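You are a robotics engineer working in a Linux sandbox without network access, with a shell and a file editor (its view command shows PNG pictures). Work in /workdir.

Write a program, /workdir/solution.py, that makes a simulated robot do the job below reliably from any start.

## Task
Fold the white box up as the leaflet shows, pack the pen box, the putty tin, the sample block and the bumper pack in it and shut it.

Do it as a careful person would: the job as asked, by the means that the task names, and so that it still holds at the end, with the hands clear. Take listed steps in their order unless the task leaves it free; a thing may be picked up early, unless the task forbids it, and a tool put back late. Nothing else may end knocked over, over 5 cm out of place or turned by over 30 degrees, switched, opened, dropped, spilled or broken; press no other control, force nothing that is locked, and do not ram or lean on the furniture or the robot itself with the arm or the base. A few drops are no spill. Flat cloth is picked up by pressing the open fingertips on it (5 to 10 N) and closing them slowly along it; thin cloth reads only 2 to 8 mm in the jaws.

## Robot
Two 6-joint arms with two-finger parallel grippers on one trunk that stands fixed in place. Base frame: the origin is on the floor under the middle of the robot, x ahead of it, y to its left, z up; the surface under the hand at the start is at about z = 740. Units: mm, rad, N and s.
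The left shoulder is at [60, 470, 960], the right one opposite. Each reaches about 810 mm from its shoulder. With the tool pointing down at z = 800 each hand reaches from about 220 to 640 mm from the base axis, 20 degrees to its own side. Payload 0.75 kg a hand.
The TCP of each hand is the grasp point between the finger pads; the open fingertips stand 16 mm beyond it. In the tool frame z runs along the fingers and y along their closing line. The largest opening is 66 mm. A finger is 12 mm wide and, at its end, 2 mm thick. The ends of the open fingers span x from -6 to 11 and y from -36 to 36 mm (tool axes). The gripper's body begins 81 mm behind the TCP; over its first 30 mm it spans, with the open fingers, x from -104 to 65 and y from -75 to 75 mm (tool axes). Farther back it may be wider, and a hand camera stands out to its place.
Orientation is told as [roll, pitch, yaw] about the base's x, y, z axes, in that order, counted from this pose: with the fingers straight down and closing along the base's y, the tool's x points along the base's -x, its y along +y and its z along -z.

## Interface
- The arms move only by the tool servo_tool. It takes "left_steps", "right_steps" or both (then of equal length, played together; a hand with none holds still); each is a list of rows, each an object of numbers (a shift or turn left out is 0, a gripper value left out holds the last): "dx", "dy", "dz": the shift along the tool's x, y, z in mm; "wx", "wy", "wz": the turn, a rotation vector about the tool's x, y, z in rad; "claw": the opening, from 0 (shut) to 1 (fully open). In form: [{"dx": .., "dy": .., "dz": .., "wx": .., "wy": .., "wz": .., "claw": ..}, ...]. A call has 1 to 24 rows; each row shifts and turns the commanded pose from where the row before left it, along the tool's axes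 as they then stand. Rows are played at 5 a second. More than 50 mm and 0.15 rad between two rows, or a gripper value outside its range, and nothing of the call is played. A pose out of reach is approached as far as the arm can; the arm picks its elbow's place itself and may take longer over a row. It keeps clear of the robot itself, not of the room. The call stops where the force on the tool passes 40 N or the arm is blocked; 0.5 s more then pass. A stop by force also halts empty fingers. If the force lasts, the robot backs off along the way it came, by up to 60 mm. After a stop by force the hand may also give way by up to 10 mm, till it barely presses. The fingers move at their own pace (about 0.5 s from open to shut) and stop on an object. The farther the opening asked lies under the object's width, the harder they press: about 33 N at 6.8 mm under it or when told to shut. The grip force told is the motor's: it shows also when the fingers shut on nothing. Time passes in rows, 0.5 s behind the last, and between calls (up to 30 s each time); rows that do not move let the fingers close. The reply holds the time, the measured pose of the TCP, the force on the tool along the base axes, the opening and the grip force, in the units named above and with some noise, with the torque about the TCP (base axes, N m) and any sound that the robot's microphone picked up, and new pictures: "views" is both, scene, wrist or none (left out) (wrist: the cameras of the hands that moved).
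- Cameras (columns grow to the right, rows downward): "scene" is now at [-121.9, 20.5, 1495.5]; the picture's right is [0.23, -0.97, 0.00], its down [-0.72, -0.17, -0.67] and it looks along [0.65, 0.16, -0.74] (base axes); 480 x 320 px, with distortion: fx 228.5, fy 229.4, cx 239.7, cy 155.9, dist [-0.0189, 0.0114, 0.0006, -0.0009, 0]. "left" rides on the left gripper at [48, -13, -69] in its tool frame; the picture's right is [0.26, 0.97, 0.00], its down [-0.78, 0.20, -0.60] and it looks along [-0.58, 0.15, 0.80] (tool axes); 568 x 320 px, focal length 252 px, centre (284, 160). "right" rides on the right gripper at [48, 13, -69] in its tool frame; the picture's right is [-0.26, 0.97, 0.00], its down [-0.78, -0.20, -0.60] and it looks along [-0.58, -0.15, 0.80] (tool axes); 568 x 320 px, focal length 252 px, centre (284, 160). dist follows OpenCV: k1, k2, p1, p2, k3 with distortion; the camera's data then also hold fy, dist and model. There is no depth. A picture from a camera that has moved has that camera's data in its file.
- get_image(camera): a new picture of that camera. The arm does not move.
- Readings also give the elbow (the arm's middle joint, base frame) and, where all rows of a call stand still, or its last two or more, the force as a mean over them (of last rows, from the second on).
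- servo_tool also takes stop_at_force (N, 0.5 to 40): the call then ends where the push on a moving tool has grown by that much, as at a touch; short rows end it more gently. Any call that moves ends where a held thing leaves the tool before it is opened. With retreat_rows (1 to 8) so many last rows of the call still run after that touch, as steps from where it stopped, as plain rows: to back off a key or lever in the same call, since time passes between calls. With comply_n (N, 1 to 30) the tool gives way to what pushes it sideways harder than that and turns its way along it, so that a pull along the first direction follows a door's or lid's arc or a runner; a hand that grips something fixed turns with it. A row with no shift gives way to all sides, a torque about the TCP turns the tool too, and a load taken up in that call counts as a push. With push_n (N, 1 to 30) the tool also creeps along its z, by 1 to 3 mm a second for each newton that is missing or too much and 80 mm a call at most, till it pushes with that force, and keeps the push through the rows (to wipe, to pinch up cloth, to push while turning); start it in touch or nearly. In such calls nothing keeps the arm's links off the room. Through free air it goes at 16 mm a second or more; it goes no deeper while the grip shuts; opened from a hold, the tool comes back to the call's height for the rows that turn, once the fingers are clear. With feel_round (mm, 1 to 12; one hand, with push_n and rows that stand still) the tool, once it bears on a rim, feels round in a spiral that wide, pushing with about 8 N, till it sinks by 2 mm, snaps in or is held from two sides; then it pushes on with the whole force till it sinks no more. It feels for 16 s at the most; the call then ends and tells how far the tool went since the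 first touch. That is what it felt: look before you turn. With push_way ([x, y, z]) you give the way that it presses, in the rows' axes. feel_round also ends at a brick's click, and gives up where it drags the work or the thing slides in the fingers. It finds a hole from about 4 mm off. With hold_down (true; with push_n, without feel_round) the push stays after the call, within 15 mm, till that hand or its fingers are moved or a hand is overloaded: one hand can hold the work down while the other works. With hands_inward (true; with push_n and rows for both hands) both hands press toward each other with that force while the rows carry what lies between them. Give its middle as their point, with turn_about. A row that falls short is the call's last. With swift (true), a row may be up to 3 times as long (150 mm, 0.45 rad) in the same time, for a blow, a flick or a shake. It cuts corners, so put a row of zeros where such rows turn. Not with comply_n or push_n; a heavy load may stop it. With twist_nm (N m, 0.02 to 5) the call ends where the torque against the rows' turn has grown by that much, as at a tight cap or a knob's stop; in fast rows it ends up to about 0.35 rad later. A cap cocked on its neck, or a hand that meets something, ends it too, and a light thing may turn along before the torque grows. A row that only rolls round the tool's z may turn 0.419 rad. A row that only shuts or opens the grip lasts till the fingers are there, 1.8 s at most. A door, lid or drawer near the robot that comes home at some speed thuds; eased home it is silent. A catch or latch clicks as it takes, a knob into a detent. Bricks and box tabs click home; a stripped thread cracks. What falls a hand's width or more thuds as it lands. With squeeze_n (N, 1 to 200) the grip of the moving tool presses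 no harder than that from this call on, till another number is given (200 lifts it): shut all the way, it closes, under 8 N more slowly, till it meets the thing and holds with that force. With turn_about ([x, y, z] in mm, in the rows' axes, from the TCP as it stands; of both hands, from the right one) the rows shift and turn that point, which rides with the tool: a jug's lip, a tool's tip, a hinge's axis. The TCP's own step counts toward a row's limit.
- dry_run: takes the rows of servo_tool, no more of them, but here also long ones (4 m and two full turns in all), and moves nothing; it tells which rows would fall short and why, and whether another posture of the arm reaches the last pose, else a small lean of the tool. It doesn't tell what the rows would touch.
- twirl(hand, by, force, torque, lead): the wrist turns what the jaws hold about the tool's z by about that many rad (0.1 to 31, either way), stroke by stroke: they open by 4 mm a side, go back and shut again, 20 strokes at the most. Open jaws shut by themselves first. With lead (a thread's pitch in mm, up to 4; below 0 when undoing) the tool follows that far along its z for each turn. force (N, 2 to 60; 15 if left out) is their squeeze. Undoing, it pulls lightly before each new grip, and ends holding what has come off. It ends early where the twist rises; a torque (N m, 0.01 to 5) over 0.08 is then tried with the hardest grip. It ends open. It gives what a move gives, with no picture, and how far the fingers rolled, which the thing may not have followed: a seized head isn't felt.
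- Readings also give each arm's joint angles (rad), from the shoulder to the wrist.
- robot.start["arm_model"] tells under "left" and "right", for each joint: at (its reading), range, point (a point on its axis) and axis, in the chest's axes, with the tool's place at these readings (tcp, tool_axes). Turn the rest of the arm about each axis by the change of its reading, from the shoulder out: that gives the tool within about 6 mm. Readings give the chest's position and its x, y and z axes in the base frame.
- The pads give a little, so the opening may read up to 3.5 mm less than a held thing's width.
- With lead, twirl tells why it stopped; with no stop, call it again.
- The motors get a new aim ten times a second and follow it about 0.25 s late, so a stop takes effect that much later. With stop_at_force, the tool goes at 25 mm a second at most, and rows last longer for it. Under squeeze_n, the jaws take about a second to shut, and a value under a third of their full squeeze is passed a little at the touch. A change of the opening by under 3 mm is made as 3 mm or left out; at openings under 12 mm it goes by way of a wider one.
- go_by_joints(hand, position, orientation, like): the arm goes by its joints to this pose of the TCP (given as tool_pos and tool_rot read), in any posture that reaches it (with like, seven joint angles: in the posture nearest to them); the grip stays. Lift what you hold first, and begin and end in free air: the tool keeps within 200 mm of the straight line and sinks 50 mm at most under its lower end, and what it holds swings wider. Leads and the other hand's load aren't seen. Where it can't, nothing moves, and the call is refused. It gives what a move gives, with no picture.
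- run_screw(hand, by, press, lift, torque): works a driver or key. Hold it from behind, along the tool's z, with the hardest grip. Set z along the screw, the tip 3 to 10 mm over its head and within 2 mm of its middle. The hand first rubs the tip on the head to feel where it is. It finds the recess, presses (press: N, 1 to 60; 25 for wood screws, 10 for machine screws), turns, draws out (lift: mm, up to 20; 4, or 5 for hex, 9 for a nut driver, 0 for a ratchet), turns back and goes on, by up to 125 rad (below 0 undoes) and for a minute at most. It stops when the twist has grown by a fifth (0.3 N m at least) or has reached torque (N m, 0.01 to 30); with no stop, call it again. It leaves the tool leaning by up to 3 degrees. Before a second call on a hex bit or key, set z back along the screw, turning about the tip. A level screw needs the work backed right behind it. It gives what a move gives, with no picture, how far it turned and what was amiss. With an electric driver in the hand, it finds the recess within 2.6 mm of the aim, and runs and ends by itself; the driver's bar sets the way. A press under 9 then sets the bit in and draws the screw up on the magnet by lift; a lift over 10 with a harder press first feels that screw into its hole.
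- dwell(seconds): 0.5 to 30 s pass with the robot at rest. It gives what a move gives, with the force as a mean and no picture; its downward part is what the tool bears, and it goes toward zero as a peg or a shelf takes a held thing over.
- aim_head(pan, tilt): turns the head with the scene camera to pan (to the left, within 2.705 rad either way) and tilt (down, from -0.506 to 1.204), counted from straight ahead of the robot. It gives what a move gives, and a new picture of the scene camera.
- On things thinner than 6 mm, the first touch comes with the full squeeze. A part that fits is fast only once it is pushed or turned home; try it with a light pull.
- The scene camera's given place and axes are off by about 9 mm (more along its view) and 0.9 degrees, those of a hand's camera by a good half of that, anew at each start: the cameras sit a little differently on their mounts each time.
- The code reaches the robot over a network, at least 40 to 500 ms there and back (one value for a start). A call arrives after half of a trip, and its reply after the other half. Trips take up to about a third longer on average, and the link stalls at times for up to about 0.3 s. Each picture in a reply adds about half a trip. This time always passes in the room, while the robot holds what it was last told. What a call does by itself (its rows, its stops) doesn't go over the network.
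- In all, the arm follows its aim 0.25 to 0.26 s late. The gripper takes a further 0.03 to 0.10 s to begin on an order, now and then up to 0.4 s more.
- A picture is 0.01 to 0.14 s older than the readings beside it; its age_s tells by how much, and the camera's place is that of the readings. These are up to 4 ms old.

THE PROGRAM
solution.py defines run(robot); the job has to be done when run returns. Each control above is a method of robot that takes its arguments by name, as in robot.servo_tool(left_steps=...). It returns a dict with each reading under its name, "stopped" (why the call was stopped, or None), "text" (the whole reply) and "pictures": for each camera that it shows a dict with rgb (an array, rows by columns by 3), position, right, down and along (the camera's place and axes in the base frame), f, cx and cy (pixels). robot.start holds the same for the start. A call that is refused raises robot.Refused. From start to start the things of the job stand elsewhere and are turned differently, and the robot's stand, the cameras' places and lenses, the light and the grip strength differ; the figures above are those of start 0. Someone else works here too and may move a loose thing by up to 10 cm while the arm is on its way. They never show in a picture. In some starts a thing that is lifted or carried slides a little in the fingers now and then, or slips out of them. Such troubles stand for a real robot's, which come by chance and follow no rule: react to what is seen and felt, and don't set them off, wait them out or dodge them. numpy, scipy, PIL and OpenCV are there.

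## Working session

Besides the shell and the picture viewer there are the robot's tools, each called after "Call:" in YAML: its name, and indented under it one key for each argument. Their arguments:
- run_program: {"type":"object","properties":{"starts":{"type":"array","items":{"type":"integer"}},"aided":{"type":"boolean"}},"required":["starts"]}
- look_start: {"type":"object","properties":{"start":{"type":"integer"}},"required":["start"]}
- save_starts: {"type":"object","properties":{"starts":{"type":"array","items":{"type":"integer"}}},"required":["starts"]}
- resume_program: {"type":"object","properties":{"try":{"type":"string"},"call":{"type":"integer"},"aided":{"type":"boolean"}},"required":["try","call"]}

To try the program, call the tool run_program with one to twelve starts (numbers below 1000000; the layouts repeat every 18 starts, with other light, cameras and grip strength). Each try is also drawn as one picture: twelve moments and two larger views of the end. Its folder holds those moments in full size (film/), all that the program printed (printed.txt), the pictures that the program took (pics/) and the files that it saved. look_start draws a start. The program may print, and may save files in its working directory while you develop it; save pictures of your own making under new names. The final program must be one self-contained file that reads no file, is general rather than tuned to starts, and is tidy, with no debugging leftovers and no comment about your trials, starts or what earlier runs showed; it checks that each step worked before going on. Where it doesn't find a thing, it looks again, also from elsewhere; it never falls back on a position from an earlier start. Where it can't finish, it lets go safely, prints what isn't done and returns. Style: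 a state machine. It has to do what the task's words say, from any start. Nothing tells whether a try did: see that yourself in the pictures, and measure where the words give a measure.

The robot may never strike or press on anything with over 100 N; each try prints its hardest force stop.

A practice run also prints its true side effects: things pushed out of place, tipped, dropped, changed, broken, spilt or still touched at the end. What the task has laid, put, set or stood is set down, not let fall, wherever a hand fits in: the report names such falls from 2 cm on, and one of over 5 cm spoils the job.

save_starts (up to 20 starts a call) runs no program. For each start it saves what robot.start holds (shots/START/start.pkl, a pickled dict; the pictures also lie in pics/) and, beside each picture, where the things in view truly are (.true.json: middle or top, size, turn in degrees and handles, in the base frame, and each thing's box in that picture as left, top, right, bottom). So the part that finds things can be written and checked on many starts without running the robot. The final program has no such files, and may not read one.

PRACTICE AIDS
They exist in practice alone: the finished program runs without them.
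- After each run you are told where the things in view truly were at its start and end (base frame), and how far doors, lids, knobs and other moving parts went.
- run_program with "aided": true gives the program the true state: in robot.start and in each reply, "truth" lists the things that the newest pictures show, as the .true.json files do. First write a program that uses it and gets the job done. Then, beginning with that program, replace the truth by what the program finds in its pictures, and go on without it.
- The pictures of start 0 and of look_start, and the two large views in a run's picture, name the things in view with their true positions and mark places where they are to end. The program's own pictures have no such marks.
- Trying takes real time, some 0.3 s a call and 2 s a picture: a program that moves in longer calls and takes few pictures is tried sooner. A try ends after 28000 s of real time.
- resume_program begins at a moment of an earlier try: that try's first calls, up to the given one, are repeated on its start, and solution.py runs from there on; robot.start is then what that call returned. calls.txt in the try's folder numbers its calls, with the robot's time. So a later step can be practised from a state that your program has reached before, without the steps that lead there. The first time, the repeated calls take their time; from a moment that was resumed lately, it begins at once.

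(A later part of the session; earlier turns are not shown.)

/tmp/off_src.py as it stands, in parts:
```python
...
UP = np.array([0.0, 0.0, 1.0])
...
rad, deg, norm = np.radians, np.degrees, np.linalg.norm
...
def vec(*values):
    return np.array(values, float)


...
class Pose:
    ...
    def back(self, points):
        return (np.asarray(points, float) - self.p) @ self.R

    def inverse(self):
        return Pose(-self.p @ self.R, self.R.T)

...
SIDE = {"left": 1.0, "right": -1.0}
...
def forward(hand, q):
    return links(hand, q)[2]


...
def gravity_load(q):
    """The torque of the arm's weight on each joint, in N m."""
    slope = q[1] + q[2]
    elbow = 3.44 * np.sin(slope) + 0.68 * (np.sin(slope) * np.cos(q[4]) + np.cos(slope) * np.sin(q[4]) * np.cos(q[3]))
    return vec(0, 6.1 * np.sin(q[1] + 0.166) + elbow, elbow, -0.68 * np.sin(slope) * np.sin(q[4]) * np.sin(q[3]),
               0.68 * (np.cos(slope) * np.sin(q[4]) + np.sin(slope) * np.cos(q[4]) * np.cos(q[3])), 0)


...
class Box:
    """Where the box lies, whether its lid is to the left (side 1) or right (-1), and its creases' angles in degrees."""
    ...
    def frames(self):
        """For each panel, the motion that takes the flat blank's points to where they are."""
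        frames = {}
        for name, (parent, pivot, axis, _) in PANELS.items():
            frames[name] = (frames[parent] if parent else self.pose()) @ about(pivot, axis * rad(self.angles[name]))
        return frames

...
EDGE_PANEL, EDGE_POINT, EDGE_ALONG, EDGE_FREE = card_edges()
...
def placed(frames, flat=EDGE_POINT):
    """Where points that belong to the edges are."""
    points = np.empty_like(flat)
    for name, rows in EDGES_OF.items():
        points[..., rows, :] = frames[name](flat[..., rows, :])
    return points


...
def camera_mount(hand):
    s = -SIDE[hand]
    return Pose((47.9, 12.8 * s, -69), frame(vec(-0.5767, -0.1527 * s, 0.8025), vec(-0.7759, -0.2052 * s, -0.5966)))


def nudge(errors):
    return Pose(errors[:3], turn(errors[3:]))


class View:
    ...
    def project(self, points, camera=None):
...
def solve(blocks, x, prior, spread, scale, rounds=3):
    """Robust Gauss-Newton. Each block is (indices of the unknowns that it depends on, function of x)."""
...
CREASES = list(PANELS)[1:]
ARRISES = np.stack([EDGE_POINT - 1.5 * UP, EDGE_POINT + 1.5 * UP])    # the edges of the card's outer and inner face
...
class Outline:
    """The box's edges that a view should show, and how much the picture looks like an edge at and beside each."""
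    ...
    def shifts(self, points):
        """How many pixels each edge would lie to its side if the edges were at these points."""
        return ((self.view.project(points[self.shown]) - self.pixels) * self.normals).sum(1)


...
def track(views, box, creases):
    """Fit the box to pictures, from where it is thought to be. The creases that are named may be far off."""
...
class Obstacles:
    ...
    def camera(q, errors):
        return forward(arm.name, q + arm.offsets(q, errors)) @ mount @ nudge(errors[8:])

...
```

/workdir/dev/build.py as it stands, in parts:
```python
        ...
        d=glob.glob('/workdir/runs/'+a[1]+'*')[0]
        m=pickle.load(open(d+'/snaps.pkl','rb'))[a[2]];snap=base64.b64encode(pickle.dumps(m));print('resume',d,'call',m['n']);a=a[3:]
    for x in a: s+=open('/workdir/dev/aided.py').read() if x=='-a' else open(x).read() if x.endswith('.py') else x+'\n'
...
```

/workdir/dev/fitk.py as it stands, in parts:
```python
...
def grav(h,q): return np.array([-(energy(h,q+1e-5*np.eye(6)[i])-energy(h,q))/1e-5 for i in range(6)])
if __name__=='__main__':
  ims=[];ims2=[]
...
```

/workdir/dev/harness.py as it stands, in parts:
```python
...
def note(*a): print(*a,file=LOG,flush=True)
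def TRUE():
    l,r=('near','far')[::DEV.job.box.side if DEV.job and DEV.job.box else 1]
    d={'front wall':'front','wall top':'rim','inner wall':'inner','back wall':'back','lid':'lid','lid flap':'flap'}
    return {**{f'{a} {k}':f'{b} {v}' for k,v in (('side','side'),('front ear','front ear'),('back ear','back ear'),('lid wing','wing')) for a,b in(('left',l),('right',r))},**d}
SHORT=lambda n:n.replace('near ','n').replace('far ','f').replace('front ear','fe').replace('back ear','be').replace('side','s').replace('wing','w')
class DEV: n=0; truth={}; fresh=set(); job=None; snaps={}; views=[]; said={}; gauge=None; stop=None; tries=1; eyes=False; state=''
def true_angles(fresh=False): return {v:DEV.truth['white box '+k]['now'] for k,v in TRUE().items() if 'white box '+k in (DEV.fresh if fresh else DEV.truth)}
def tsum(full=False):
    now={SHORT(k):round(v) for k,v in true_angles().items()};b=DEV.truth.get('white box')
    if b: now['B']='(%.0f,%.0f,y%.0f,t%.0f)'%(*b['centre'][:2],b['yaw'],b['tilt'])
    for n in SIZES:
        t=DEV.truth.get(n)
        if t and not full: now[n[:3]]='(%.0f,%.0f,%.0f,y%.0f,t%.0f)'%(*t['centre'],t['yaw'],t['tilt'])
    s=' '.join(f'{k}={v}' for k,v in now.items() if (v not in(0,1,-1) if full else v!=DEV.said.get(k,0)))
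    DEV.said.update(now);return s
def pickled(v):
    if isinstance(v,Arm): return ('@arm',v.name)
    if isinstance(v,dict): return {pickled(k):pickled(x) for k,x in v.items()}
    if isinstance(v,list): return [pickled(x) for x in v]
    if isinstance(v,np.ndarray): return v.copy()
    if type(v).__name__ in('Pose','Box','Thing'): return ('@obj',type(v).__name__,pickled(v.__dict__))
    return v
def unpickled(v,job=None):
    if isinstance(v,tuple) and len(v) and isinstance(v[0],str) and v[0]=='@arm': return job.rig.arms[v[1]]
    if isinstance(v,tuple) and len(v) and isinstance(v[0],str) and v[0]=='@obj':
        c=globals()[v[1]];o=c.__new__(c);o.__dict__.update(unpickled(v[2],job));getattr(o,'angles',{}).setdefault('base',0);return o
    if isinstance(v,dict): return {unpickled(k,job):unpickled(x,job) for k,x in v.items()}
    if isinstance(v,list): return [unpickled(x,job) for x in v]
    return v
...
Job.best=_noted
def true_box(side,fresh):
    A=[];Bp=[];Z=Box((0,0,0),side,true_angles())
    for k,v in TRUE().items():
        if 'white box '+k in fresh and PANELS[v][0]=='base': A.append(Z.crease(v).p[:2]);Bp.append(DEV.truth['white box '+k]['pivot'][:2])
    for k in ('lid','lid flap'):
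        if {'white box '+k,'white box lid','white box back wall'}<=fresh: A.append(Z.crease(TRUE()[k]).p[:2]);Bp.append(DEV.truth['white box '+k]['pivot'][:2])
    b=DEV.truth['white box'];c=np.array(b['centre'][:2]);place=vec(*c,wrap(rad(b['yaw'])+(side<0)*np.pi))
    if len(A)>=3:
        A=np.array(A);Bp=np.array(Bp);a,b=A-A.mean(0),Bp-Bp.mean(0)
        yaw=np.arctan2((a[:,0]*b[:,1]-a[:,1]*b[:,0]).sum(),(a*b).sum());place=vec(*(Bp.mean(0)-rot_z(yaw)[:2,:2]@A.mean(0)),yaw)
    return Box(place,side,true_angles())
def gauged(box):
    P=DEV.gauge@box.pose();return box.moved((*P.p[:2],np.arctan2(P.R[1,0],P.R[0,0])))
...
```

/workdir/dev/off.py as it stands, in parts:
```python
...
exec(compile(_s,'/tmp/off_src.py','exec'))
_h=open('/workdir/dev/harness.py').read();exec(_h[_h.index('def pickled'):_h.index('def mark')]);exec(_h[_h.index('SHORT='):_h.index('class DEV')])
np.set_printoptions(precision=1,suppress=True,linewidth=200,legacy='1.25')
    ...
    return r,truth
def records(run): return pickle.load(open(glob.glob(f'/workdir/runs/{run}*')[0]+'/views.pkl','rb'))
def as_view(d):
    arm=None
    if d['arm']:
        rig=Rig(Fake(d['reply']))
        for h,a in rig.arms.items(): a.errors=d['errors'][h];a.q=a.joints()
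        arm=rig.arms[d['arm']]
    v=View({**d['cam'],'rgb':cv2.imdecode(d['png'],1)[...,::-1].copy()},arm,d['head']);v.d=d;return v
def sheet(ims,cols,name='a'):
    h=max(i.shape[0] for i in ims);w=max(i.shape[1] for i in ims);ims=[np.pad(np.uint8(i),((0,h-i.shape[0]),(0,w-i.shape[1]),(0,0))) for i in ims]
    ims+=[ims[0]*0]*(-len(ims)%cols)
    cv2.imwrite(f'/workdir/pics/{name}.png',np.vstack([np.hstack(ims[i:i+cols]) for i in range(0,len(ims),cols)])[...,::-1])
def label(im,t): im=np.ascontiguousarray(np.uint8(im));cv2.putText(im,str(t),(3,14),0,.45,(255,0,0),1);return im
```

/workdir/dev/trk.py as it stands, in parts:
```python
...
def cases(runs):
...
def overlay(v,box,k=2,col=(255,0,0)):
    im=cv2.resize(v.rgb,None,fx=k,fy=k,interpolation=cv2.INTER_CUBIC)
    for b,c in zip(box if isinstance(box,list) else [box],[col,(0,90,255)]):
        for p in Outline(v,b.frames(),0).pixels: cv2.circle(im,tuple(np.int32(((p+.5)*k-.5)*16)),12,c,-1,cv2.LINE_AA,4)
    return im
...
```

View /workdir/pics/a.png

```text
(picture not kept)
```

```bash
cd /workdir; cat > dev/calx.py <<'E'
exec(open('/workdir/dev/trk.py').read())
_h=open('/workdir/dev/harness.py').read();exec(_h[_h.index('def TRUE'):_h.index('def tsum')]);exec(_h[_h.index('def true_box'):_h.index('def gauged')])
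def raw_true(d,side):
    DEV.truth=d['truth'];DEV.job=type('J',(),{'box':Box((0,0,0),side)});return true_box(side,d['fresh'])
def matches(v,box):
    fr=box.frames();pts=placed(fr,ARRISES)
    for reach in (6,4,3,2):
        o=Outline(v,fr,reach)
        if len(o.pixels)<60: return None
        L=o.likeness;k=L[:,1:-1].argmax(1)+1;r=np.arange(len(k));a,b,c=L[r,k-1],L[r,k],L[r,k+1]
        P3=pts[o.shown];ok=(b>0.5)&(b>=a)&(b>=c)&(np.broadcast_to(EDGE_FREE,o.shown.shape)[o.shown]>6)&(P3[:,2]>741)
        if ok.sum()<30: return None
        seen=(o.pixels+o.normals*(k-reach+np.clip(.5*(a-c)/(a-2*b+c-1e-6),-1,1))[:,None])[ok];n=o.normals[ok];P3=P3[ok];cam=v.camera
        f=lambda x:((v.project(P3,cam@nudge(x))-seen)*n).sum(1)
        x,_=solve([(np.arange(6),f)],np.zeros(6),np.zeros(6),vec(3,3,3,.01,.01,.01),reach/4);v.camera=cam@nudge(x)
    return P3,seen,n,np.median(abs(f(x)))
def gather(run):
    R=records(run);side=unpickled(R[-1]['box']).side;sn=pickle.load(open(glob.glob(f'/workdir/runs/{run}*')[0]+'/snaps.pkl','rb'));G=unpickled(list(sn.values())[0]['gauge']);out=[]
    for d in R:
        if not d['arm'] or np.any(d['push']) or d['truth']['white box']['tilt']>0.5 or 'white box' not in d['fresh']: continue
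        d['errors']=R[-1]['errors'];v=as_view(d);v.camera=G.inverse()@v.camera;m=matches(v,raw_true(d,side))
        if m: out.append((d['state'],d['arm'],v.q,*m))
    return out,R[-1]['errors'],G
if __name__=='__main__':
    pickle.dump({r:(lambda o:(o[0],o[1],pickled(o[2])))(gather(r)) for r in ['097_start12','097_start3','097_start19','098_start4','098_start6']},open('/tmp/calx.pkl','wb'))
E
python3 dev/calx.py; cat > /tmp/a.py <<'E'
exec(open('/workdir/dev/trk.py').read())
D=pickle.load(open('/tmp/calx.pkl','rb'))
def cam(h,q,x):
    g=gravity_load(q);T=forward(h,q);g[5]=-SIDE[h]*T.R[2,1]
    return forward(h,q+x[:6]+x[6:12]*g/vec(1,10,4,.68,.68,1)+x[12:18]*np.tanh(g/.05))@camera_mount(h)@nudge(x[18:24])
def miss(h,m,x):
    l=cam(h,m[2],x).back(m[3]+x[27]*UP);u=l[:,:2]/l[:,2:];return ((u*(252+x[24])*(1+x[28]*(u**2).sum(1,keepdims=True))+(283.5+x[25],159.5+x[26])-m[4])*m[5]).sum(1)
base=np.r_[.012,.012,.012,.035,.02,.05, 1e-6,.005,.008,1e-6,1e-6,1e-6, [1e-6]*6, 5,4,5,.007,.007,.007, 1e-3,1e-3,1e-3,1e-3,1e-6]
def ext(**k):
    s=base.copy()
    for i,v in k.items(): s[int(i[1:])]=v
    return s
for run,(M,err,G) in D.items():
  for h in SIDE:
    ms=[m for m in M if m[1]==h];line=f'{run} {h} {len(ms)} free {np.mean([m[6] for m in ms]):.2f}'
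    for name,s in dict(base=base,sag=ext(i9=.02,i10=.02,i11=.02),lash=ext(i15=.01,i16=.01,i17=.01),lens=ext(i24=4,i25=3,i26=3,i28=.01),z=ext(i27=3)).items():
        x=np.zeros(29);x[:6]=err[h][:6];x[7:9]=err[h][6:8];x[18:24]=err[h][8:];idx=np.flatnonzero(s>2e-3)
        for sc in (3,1,.5): x,_=solve([(idx,lambda x,m=m:miss(h,m,x)) for m in ms],x,np.zeros(29),s,sc,2)
        line+=f' | {name} {np.mean([np.median(abs(miss(h,m,x))) for m in ms]):.2f} '+str((x*np.where(s<.1,1000,1))[s!=base])
    print(line)
E
OMP_NUM_THREADS=1 python3 /tmp/a.py
```

```text
097_start12 left 27 free 0.34 | base 1.07 [] | sag 0.99 [-7.5  0.6 -2.5] | lash 1.01 [-1.6  0.5 -0.5] | lens 1.09 [-1.7 -0.4 -0.4 -0.4] | z 1.07 [1.1]
097_start12 right 21 free 0.23 | base 0.70 [] | sag 0.66 [0.1 6.2 2.9] | lash 0.69 [-0.6  0.3  0.2] | lens 0.66 [-0.1  0.4  2.6  1.5] | z 0.71 [-0.8]
097_start3 left 26 free 0.32 | base 0.84 [] | sag 0.72 [-3.3  7.8 -4.3] | lash 0.68 [-1.1  2.1 -0.5] | lens 0.84 [-0.3  0.1 -0.3 -2.5] | z 0.84 [1.3]
097_start3 right 21 free 0.28 | base 0.81 [] | sag 0.75 [ 2.8  8.1 -1.6] | lash 0.70 [-1.5  1.2 -1.4] | lens 0.81 [1.9 1.  0.9 6.7] | z 0.81 [-1.1]
097_start19 left 13 free 0.24 | base 0.66 [] | sag 0.68 [15.2  1.7 -4.1] | lash 0.61 [ 4.8  0.7 -1. ] | lens 0.65 [-0.7  0.5 -0.3  7.6] | z 0.62 [3.7]
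097_start19 right 26 free 0.28 | base 1.04 [] | sag 1.06 [-1.7  4.6  5.5] | lash 1.05 [-0.7  0.1  0.9] | lens 1.04 [ 0.2 -0.1 -0.4 -2.2] | z 1.03 [0.2]
098_start4 left 21 free 0.28 | base 0.75 [] | sag 0.77 [-0.6 -2.8  5.5] | lash 0.77 [ 0.2 -0.9  2.4] | lens 0.76 [ 0.9  0.5  0.6 -1.2] | z 0.75 [-0.3]
098_start4 right 18 free 0.25 | base 0.66 [] | sag 0.59 [-3.1 14.9  2.4] | lash 0.56 [-1.4  2.   0.2] | lens 0.62 [ 1.4 -0.3  0.4  1.3] | z 0.65 [-1.9]
098_start6 left 27 free 0.33 | base 0.73 [] | sag 0.71 [1.7 3.4 4.1] | lash 0.73 [0.4 0.6 0.4] | lens 0.70 [ 0.9 -0.3  2.5  0.7] | z 0.74 [0.9]
098_start6 right 19 free 0.25 | base 0.86 [] | sag 0.81 [17.8  4.3  4.8] | lash 0.88 [4.5 0.8 3.9] | lens 0.87 [1.5 2.5 1.4 8.9] | z 0.83 [3.3]
```

```bash
cd /workdir; cat > /tmp/a.py <<'E'
__name__='x';exec(open('/workdir/dev/calx.py').read())
for run in ['097_start12']:
  for c in cases([run])[2:22]:
    s=''
    for d in c[3]:
        v=as_view(d);n=len(Outline(v,c[6].frames(),0).pixels)
        b=track([v],c[6],());s+=' | %s n%4d %4.1f %4.1f %4.1f'%(str(d['arm'])[0],n,*((b.place-c[6].place)*(1,1,57.3)))
    d=c[3][-1];fr=set().union(*[x['fresh'] for x in c[3]]);d['fresh']=fr;t=raw_true(d,1)
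    print(f'{c[2]:17}',s,t.place[:2]-d['truth']['white box']['centre'][:2],np.delete(d['reply']['left_joint angles'],2))
print({k:v for k,v in d['truth'].items() if k in('white box','white box left side','white box front wall')})
E
OMP_NUM_THREADS=1 python3 /tmp/a.py
```

```text
raise_far_side1    | N n 485  0.0  0.0  0.0 | l n 119 -1.5  5.8 -0.3 | r n 299 -0.1 -0.5  0.4 [-0.5  0.5] [ 0.8  0.8  1.5  0.3  0.6 -0.6]
raise_far_side2    | N n 550  0.0  0.0  0.0 | l n 128 -0.9  2.9 -0.2 | r n 224  0.2  0.6  0.1 [0.2 0.4] [ 0.8  0.8  1.5  0.3  0.6 -0.6]
fold_front_ears1   | N n 559  0.0  0.0  0.0 | l n 137 -2.5  6.2 -0.5 | r n 386 -0.1  0.1  0.1 [-0.2 -0.6] [ 0.8  0.8  1.5  0.3  0.6 -0.6]
crease_rim1        | N n 487  0.8  0.9  0.7 | l n 233  1.1 -3.1  0.4 | r n  99  7.4  8.8  1.0 [ 0.5 -0.2] [ 1.2  0.6  1.6 -0.3  0.5 -0.1]
crease_rim2        | N n 512  0.0  0.0  0.0 | l n 121  0.3  3.1 -0.4 | r n  74 -0.2  0.1  0.6 [-0.2  0.2] [ 0.8  0.8  1.5  0.3  0.6 -0.6]
crease_rim3        | N n 581  0.2  3.2  0.0 | l n 166  1.3  0.1 -0.2 | r n 279 -0.1  1.6  0.1 [0.2 0.4] [ 0.8  0.8  1.5  0.3  0.6 -0.6]
roll_front1        | N n 565  0.1  2.7  0.0 | l n  46  0.2  0.1  0.5 | r n 281 -0.1  0.8  0.1 [0.3 0. ] [0.8 0.6 1.9 1.3 0.5 1.4]
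roll_front2        | N n 314  0.0  0.0  0.0 | l n 114  0.2  3.0  0.4 | r n  31  1.6 -2.3 -0.2 [-0.2  0. ] [0.8 0.5 1.9 1.  0.6 1.7]
lock_front1        | N n 559  0.0  0.0  0.0 | l n 356  0.0  0.6  0.0 | r n 195 -0.2  1.1  0.3 [-0.5  0. ] [ 0.6  0.7  1.1  0.4  1.4 -1.1]
lock_front2        | N n 463  0.0  1.2 -0.0 | l n 337 -0.0  4.6  0.0 | r n  22 -0.2 -4.0 -0.1 [-0.4 -0.6] [ 0.7  0.4  1.7  0.5  1.  -0.5]
fold_back_ears1    | N n 476  0.0  0.0  0.0 | l n 352  0.0  3.9 -0.0 | r n 113 -2.6  0.1 -0.0 [-0.6 -0.4] [ 0.5  0.1  2.   0.6  0.9 -0.6]
fold_back_ears2    | N n 556  0.1  3.0 -0.1 | l n 341 -0.3  3.5  0.1 | r n 112  1.4  7.4  0.1 [-0.5 -0.3] [ 0.6  0.5  1.2  0.4  1.6 -0.2]
raise_back1        | N n 555 -0.0  2.5 -0.1 | l n 172  1.4  3.1  0.2 | r n 105  0.4  5.0 -0.3 [-0.5 -0.3] [ 0.7  0.5  1.4 -0.2  1.7 -0.5]
raise_back2        | N n 556 -0.0  1.7 -0.1 | l n 236  0.1  3.8  0.1 | r n 106 -0.6  2.7 -0.1 [-0.5 -0.4] [0.3 0.3 1.7 0.4 1.4 0.5]
raise_back3        | N n 578  0.0  0.0  0.0 | l n 565  0.9  2.1  0.4 | r n  83 -0.0  2.8  0.1 [0.5 0.2] [ 0.3 -0.1  2.1  0.5  1.  -0.6]
crease_wings1      | N n 595  0.0  0.0  0.0 | l n 340  0.7  2.9  0.2 | r n  94  0.9  3.3  0.3 [0.5 0. ] [ 0.5 -0.1  2.   0.5  1.1  0.4]
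crease_wings2      | N n 668  0.0  0.0  0.0 | l n 533  1.3  2.9  0.3 | r n  91 -0.6  2.6  0.1 [ 0.5 -0.2] [ 0.4  0.7  0.8  0.3  2.  -1. ]
crease_wings3      | N n 602  0.0  0.1  0.0 | l n 383 -0.9  2.9  0.1 | r n  97 -1.1  2.1  0.1 [ 0.5 -0.5] [0.7 0.3 1.4 0.1 1.6 0.1]
fold_wings1        | N n 659  0.0  0.0  0.0 | l n 284 -1.7  1.5  0.1 | r n 126  0.3  4.0  0.4 [ 0.2 -0.5] [0.4 0.2 1.7 0.5 1.  1.9]
fold_wings2        | N n 653  0.0  0.0  0.0 | l n 319 -0.2  2.4  0.3 | r n 153  1.2  5.3  0.5 [ 0.  -0.5] [0.5 0.2 1.8 0.4 1.2 0.5]
{'white box': {'name': 'white box', 'centre': [404.0, -15.0, 741.0], 'size': [183.0, 193.0, 3.0], 'yaw': -2.0, 'tilt': 0, 'foot_top_z': [740.0, 743.0]}, 'white box front wall': {'name': 'white box front wall', 'centre': [400.0, -112.0, 766.0], 'moves': 'turns', 'axis': [-1.0, 0.04, 0.0], 'pivot': [400.0, -112.0, 741.0], 'now': 89.4, 'shut_open': [90.0, 0.0]}, 'white box left side': {'name': 'white box left side', 'centre': [312.0, -12.0, 766.0], 'moves': 'turns', 'axis': [0.04, 1.0, 0.0], 'pivot': [313.0, -12.0, 741.0], 'now': 89.0, 'shut_open': [90.0, 0.0]}}
```

```bash
cd /workdir; cat > dev/bad.py <<'E'
# show the worst cases of the last evaluation
exec(open('/workdir/dev/trk.py').read())
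C=cases(sys.argv[1].split(','));res=pickle.load(open('/tmp/res.pkl','rb'));ims=[];pick=sys.argv[2:]
for c,r in zip(C,res):
    bad={SHORT(k):round(r[0][3+j]) for j,k in enumerate(CREASES) if k in c[4] and abs(r[0][3+j])>8}
    if bad or norm(r[0][:2])>4.5: print(c[:3],bad,r[0][:3])
    if f'{c[0]}:{c[1]}' in pick:
        for d in c[3]:
            v=as_view(d);b=Box(r[2],c[6].side,r[3])
            if not d['arm']: ims.append(label(overlay(v,b,3)[330:810,290:1142],c[:3]))
            else: ims.append(cv2.resize(overlay(v,b,3),None,fx=.5,fy=.5,interpolation=cv2.INTER_AREA))
if ims: sheet([cv2.resize(i,None,fx=.75,fy=.75,interpolation=cv2.INTER_AREA) for i in ims],3)
E
python3 dev/bad.py 097,098,099
```

```text
('097_12', 353, 'raise_back2') {'flap': 20} [0.3 3.3 0.2]
('097_12', 466, 'fold_wings3') {'lid': -17} [-0.5  3.1  0.1]
('097_12', 569, 'stand_lid2') {'flap': 9} [-1.9  1.5  0.3]
('097_12', 610, 'inspect1') {'lid': 39, 'flap': 69} [-1.1  2.3  0.4]
('097_19', 317, 'raise_back1') {'flap': 30} [ 1.4 -0.3  0.2]
('097_19', 326, 'raise_back2') {'flap': 23} [-1.9 -0.7  0.6]
('097_3', 178, 'crease_rim1') {} [ 1.8 -4.5 -0.3]
('097_3', 330, 'raise_back2') {'flap': 15} [-1.   1.3 -0.3]
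('097_3', 562, 'shut_lid1') {} [-6.1  1.4  0.1]
('097_3', 589, 'inspect1') {'lid': 42, 'flap': 101} [ 0.2  2.6 -0.1]
('098_19', 169, 'crease_rim1') {} [1.5 4.5 0.1]
('098_4', 127, 'raise_near_side2') {'fs': 54} [ 0.7  2.3 -0.2]
('098_4', 326, 'raise_back1') {'flap': 33} [-0.   1.1 -0.5]
('098_4', 335, 'raise_back2') {'flap': 20} [-0.3  0.5 -0.1]
('098_6', 219, 'crease_rim3') {'fs': 10} [ 0.5  2.2 -0. ]
('098_6', 307, 'lock_front2') {} [ 3.1  3.4 -0.5]
('098_6', 566, 'stand_lid2') {'flap': -9} [-1.5  1.5 -0.6]
('099_6', 613, 'inspect1') {'flap': -14} [ 0.7  0.1 -0.6]
```

```bash
cd /workdir; python3 dev/bad.py 097,098,099 097_12:466 098_4:127 098_4:326 098_6:219 >/dev/null
```

```text
(no output)
```

View /workdir/pics/a.png

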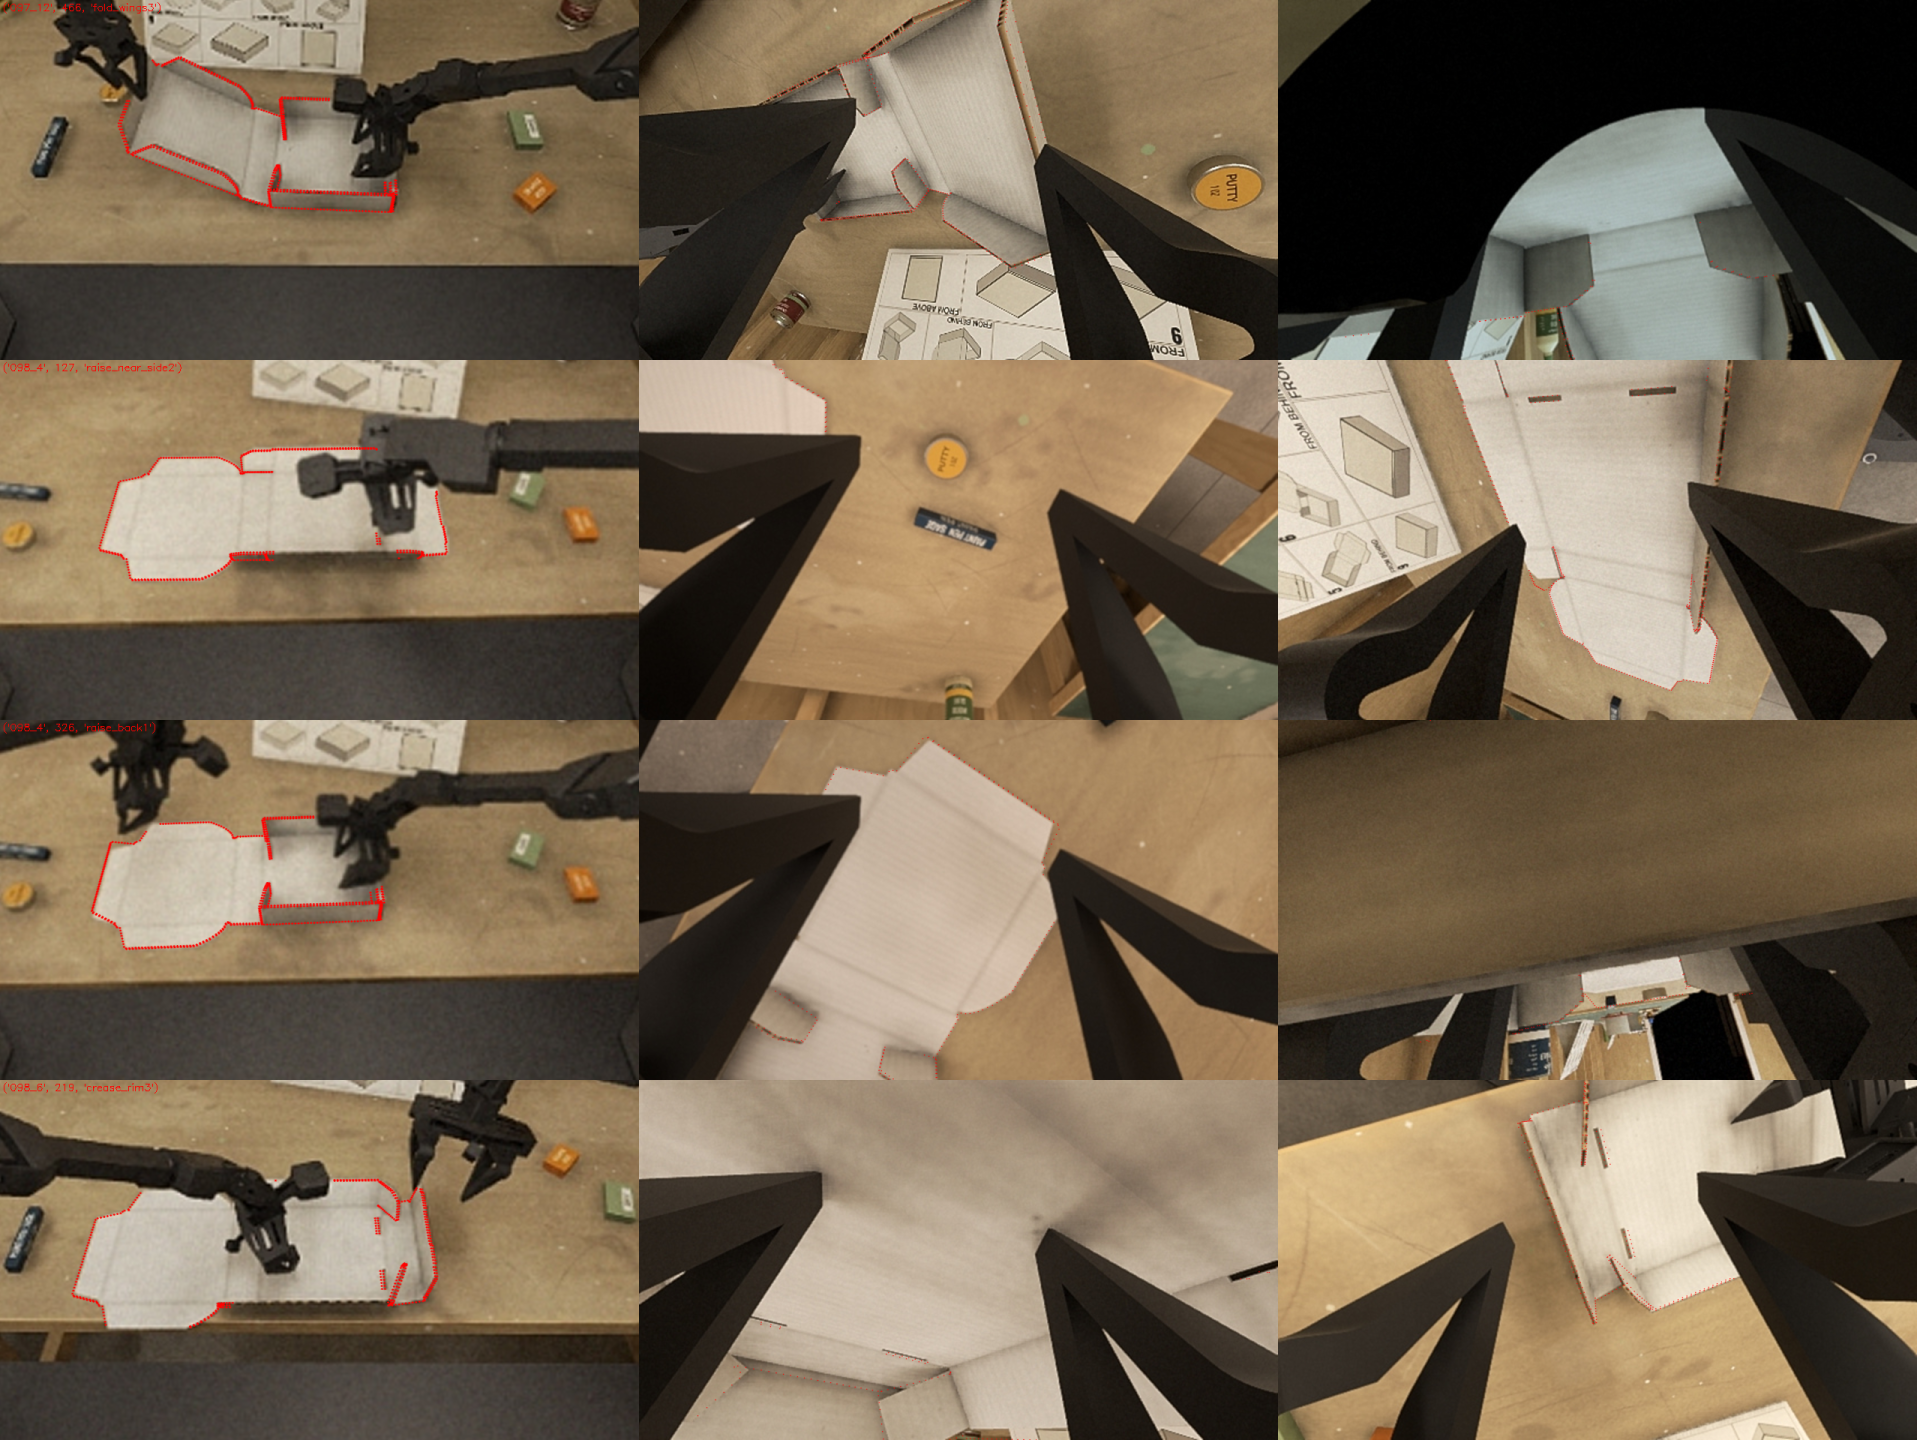

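```bash
cd /workdir; cat > /tmp/a.py <<'E'
__name__='x';exec(open('/workdir/dev/calx.py').read())
seg=np.cumsum(np.r_[0,(abs(np.diff(EDGE_ALONG,axis=0)).sum(1)>1e-6)|(EDGE_PANEL[1:]!=EDGE_PANEL[:-1])]);NS=seg[-1]+1
OUT=np.cross(EDGE_ALONG,UP);V=[]
for run in ['097_start3','097_start19','098_start4','098_start6','098_start2','097_start12']:
    R=records(run);side=unpickled(R[-1]['box']).side;sn=pickle.load(open(glob.glob(f'/workdir/runs/{run}*')[0]+'/snaps.pkl','rb'));G=unpickled(list(sn.values())[0]['gauge'])
    for d in R:
        if not d['arm'] or np.any(d['push']) or d['truth']['white box']['tilt']>0.5 or 'white box' not in d['fresh'] or d['state'] in('pack','inspect','shut_lid'): continue
        d['errors']=R[-1]['errors'];v=as_view(d);v.camera=G.inverse()@v.camera;b=raw_true(d,side)
        if matches(v,b): V.append((v,b.frames()))
print(len(V));off=np.zeros((2,NS,2));A0=ARRISES.copy()
for it in range(5):
    H=np.zeros((2*NS*2,)*2);g=np.zeros(len(H));cnt=np.zeros((2*NS));st=np.zeros(2*NS);tot=np.zeros(2*NS)
    for v,fr in V:
        o=Outline(v,fr,3);L=o.likeness;k=(L[:,1:-1]-.08*np.arange(-2,3)**2).argmax(1)+1;r=np.arange(len(k));a,b,c=L[r,k-1],L[r,k],L[r,k+1]
        ok=(b>0.2)&(b>=a)&(b>=c);res=k-3+np.clip(.5*(a-c)/(a-2*b+c-1e-6),-1,1);w=ok/(0.5+res**2)
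        idx=(np.stack([seg,seg+NS]))[o.shown];J=np.zeros((len(k),len(H)));J[r,2*idx]=o.shifts(placed(fr,ARRISES+OUT));J[r,2*idx+1]=o.shifts(placed(fr,ARRISES+UP))
        pts=placed(fr,ARRISES)[o.shown];sp=vec(1.5,1.5,1.5,.005,.005,.005);K=np.array([((v.project(pts,v.camera@nudge(e))-o.pixels)*o.normals).sum(1) for e in np.diag(sp)]).T
        w=w*.1;Hk=np.linalg.inv(K.T@(K*w[:,None])+np.eye(6));B=J.T@(K*w[:,None]);gk=K.T@(res*w)
        H+=J.T@(J*w[:,None])-B@Hk@B.T;g+=J.T@(res*w)-B@Hk@gk;v.tmp=(Hk,B,gk,sp);np.add.at(cnt,idx,ok);np.add.at(st,idx,b);np.add.at(tot,idx,1)
    dx=np.linalg.solve(H+np.eye(len(H))*.5,g-.5*off.ravel());off+=dx.reshape(off.shape)
    for v,fr in V: Hk,B,gk,sp=v.tmp;v.camera=v.camera@nudge(sp*(Hk@(gk-B.T@dx)))
    ARRISES[:]=A0+off[:,seg,:1]*OUT+off[:,seg,1:]*UP
for s in range(NS):
    i=np.flatnonzero(seg==s)
    if cnt[s]+cnt[s+NS]>150 and not EDGE_PANEL[i[0]].startswith('far w'): print(f'{SHORT(EDGE_PANEL[i[0]]):6}',EDGE_POINT[i].mean(0)[:2].round(),'free',np.median(EDGE_FREE[i]),*[f'| n{int(tot[s+f*NS])} L{st[s+f*NS]/(tot[s+f*NS]+1):.1f} {off[f,s]}' for f in (0,1) if tot[s+f*NS]])
E
OMP_NUM_THREADS=1 python3 /tmp/a.py
```

```text
233
base   [-92.  -0.] free 0.0 | n234 L0.3 [0.5 0.7] | n114 L0.8 [ 0.6 -0.8]
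front  [  94. -121.] free 1.0 | n881 L1.0 [-0.4  1. ]
front  [ -94. -121.] free 1.0 | n758 L1.2 [-0.4  0. ]
front  [   0. -146.] free 0.0 | n1112 L1.2 [ 0.8 -0.1] | n136 L1.3 [ 0.5 -1.2]
rim    [   0. -146.] free 0.0 | n1283 L0.9 [1.4 0.3]
rim    [  -0. -152.] free 0.0 | n1112 L0.9 [ 0.5 -0.4]
inner  [  88. -175.] free 99.0 | n80 L1.4 [-0.6  1. ] | n234 L1.7 [-0.1 -1.1]
inner  [   0. -152.] free 0.0 | n1164 L0.8 [1.4 0.8]
inner  [ -88. -175.] free 99.0 | n164 L1.6 [-0.8  1.1] | n520 L1.3 [-0.1 -0.4]
inner  [   0. -199.] free 99.0 | n3090 L1.5 [1.9 2.3] | n3171 L1.5 [ 1.9 -0.7]
back   [ 91. 121.] free 2.0 | n465 L1.1 [0.8 1.8] | n1174 L1.0 [0.7 0.2]
back   [ -0. 146.] free 0.0 | n201 L0.2 [0.3 0.5] | n126 L1.1 [ 0.6 -1. ]
back   [-91. 121.] free 2.0 | n791 L1.3 [0.8 2.2] | n829 L1.3 [ 0.9 -0.7]
lid    [  0. 328.] free 0.0 | n196 L1.3 [0.8 0.6] | n105 L1.5 [ 0.8 -1. ]
lid    [-87. 237.] free 0.0 | n491 L0.3 [0.4 0.4] | n144 L1.2 [ 0.6 -1.1]
flap   [ 77. 349.] free 99.0 | n141 L1.8 [-0.1  0.8] | n138 L1.7 [ 0.1 -1.3]
flap   [  0. 369.] free 99.0 | n705 L2.2 [-0.9  0.9] | n1235 L1.9 [-0.  -0.6]
flap   [-77. 349.] free 99.0 | n132 L2.1 [-1.2  0.7] | n214 L1.8 [-0.3 -0.6]
fs     [141.  -0.] free 99.0 | n1992 L1.3 [-0.2  2.5] | n2083 L1.3 [-0.2 -0.5]
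fs     [116.  93.] free 0.0 | n370 L0.7 [0.5 0.4]
ffe    [  95. -122.] free 1.0 | n111 L1.4 [0.2 1.3] | n904 L1.0 [ 0.2 -0.3]
ffe    [ 112. -152.] free 99.0 | n356 L1.7 [1.1 0.9] | n568 L1.5 [ 1.6 -0.7]
ffe    [ 134. -142.] free 99.0 | n94 L1.4 [-0.1 -0.5] | n272 L1.5 [ 0.6 -0.4]
ffe    [ 139. -112.] free 99.0 | n278 L1.0 [0.3 2. ] | n431 L1.2 [ 0.2 -0.5]
fbe    [116.  93.] free 0.0 | n349 L0.7 [0.9 0.4]
fbe    [139. 111.] free 99.0 | n140 L1.5 [-1.7  0.3] | n402 L1.4 [-0.2 -0.6]
fbe    [133. 138.] free 99.0 | n309 L1.6 [0.  1.4] | n649 L1.3 [ 0.9 -0.4]
fbe    [111. 148.] free 19.0 | n864 L1.1 [1.1 2.4] | n941 L1.1 [ 1.1 -0.4]
fbe    [ 94. 121.] free 2.0 | n782 L0.9 [-1.6 -0.4] | n1050 L0.9 [-0.7  0.1]
ns     [-116.   93.] free 0.0 | n390 L0.7 [0.  0.2]
ns     [-141.    0.] free 99.0 | n1904 L1.4 [-1.2  0.2] | n2224 L1.5 [-0.2 -0.6]
ns     [-92.  -0.] free 0.0 | n480 L0.5 [-0.2  0.2]
nfe    [-139. -112.] free 99.0 | n282 L1.3 [-0.9 -0.9] | n466 L1.4 [ 0.1 -0.3]
nfe    [-134. -142.] free 99.0 | n151 L1.6 [ 0.  -0.8] | n250 L1.6 [ 0.5 -0.5]
nfe    [-112. -152.] free 99.0 | n275 L1.6 [ 0.7 -0.1] | n413 L1.6 [ 1.5 -0.8]
nfe    [ -95. -122.] free 1.0 | n45 L1.6 [-0.1  0.4] | n828 L1.3 [ 0.1 -0.2]
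nbe    [-111.  148.] free 19.0 | n561 L1.4 [1.3 1.3] | n618 L1.4 [ 1.3 -0.7]
nbe    [-133.  138.] free 99.0 | n403 L1.7 [0.6 0.7] | n522 L1.6 [ 1.  -0.5]
nbe    [-139.  111.] free 99.0 | n522 L1.6 [-0.4  0.5] | n588 L1.6 [ 0.  -0.6]
nbe    [-116.   93.] free 0.0 | n341 L0.7 [1.1 1.1]
nbe    [-94. 121.] free 2.0 | n207 L1.2 [-0.5  0.2]
nw     [-107.  313.] free 99.0 | n336 L1.7 [0.6 0.9] | n468 L1.6 [ 0.7 -0.4]
nw     [-127.  251.] free 99.0 | n1164 L1.4 [1.4 1.1] | n1325 L1.4 [ 1.2 -0.3]
nw     [-122.  187.] free 99.0 | n221 L1.5 [0.8 1.3] | n292 L1.4 [ 1.  -0.4]
nw     [-112.  170.] free 99.0 | n142 L1.5 [0.2 0.9] | n231 L1.4 [ 0.6 -0.5]
nw     [-102.  158.] free 13.0 | n118 L1.3 [-0.1  1.1] | n232 L1.3 [ 0.3 -0.4]
base   [-51. -86.] free 4.5 | n739 L1.4 [ 1.3 -0.8]
base   [-51. -90.] free 4.5 | n687 L1.4 [-0.3 -0.1]
base   [ 51. -86.] free 4.5 | n809 L1.2 [ 1.2 -0.8]
base   [ 51. -90.] free 4.5 | n758 L1.3 [-0.4 -0.3]
```

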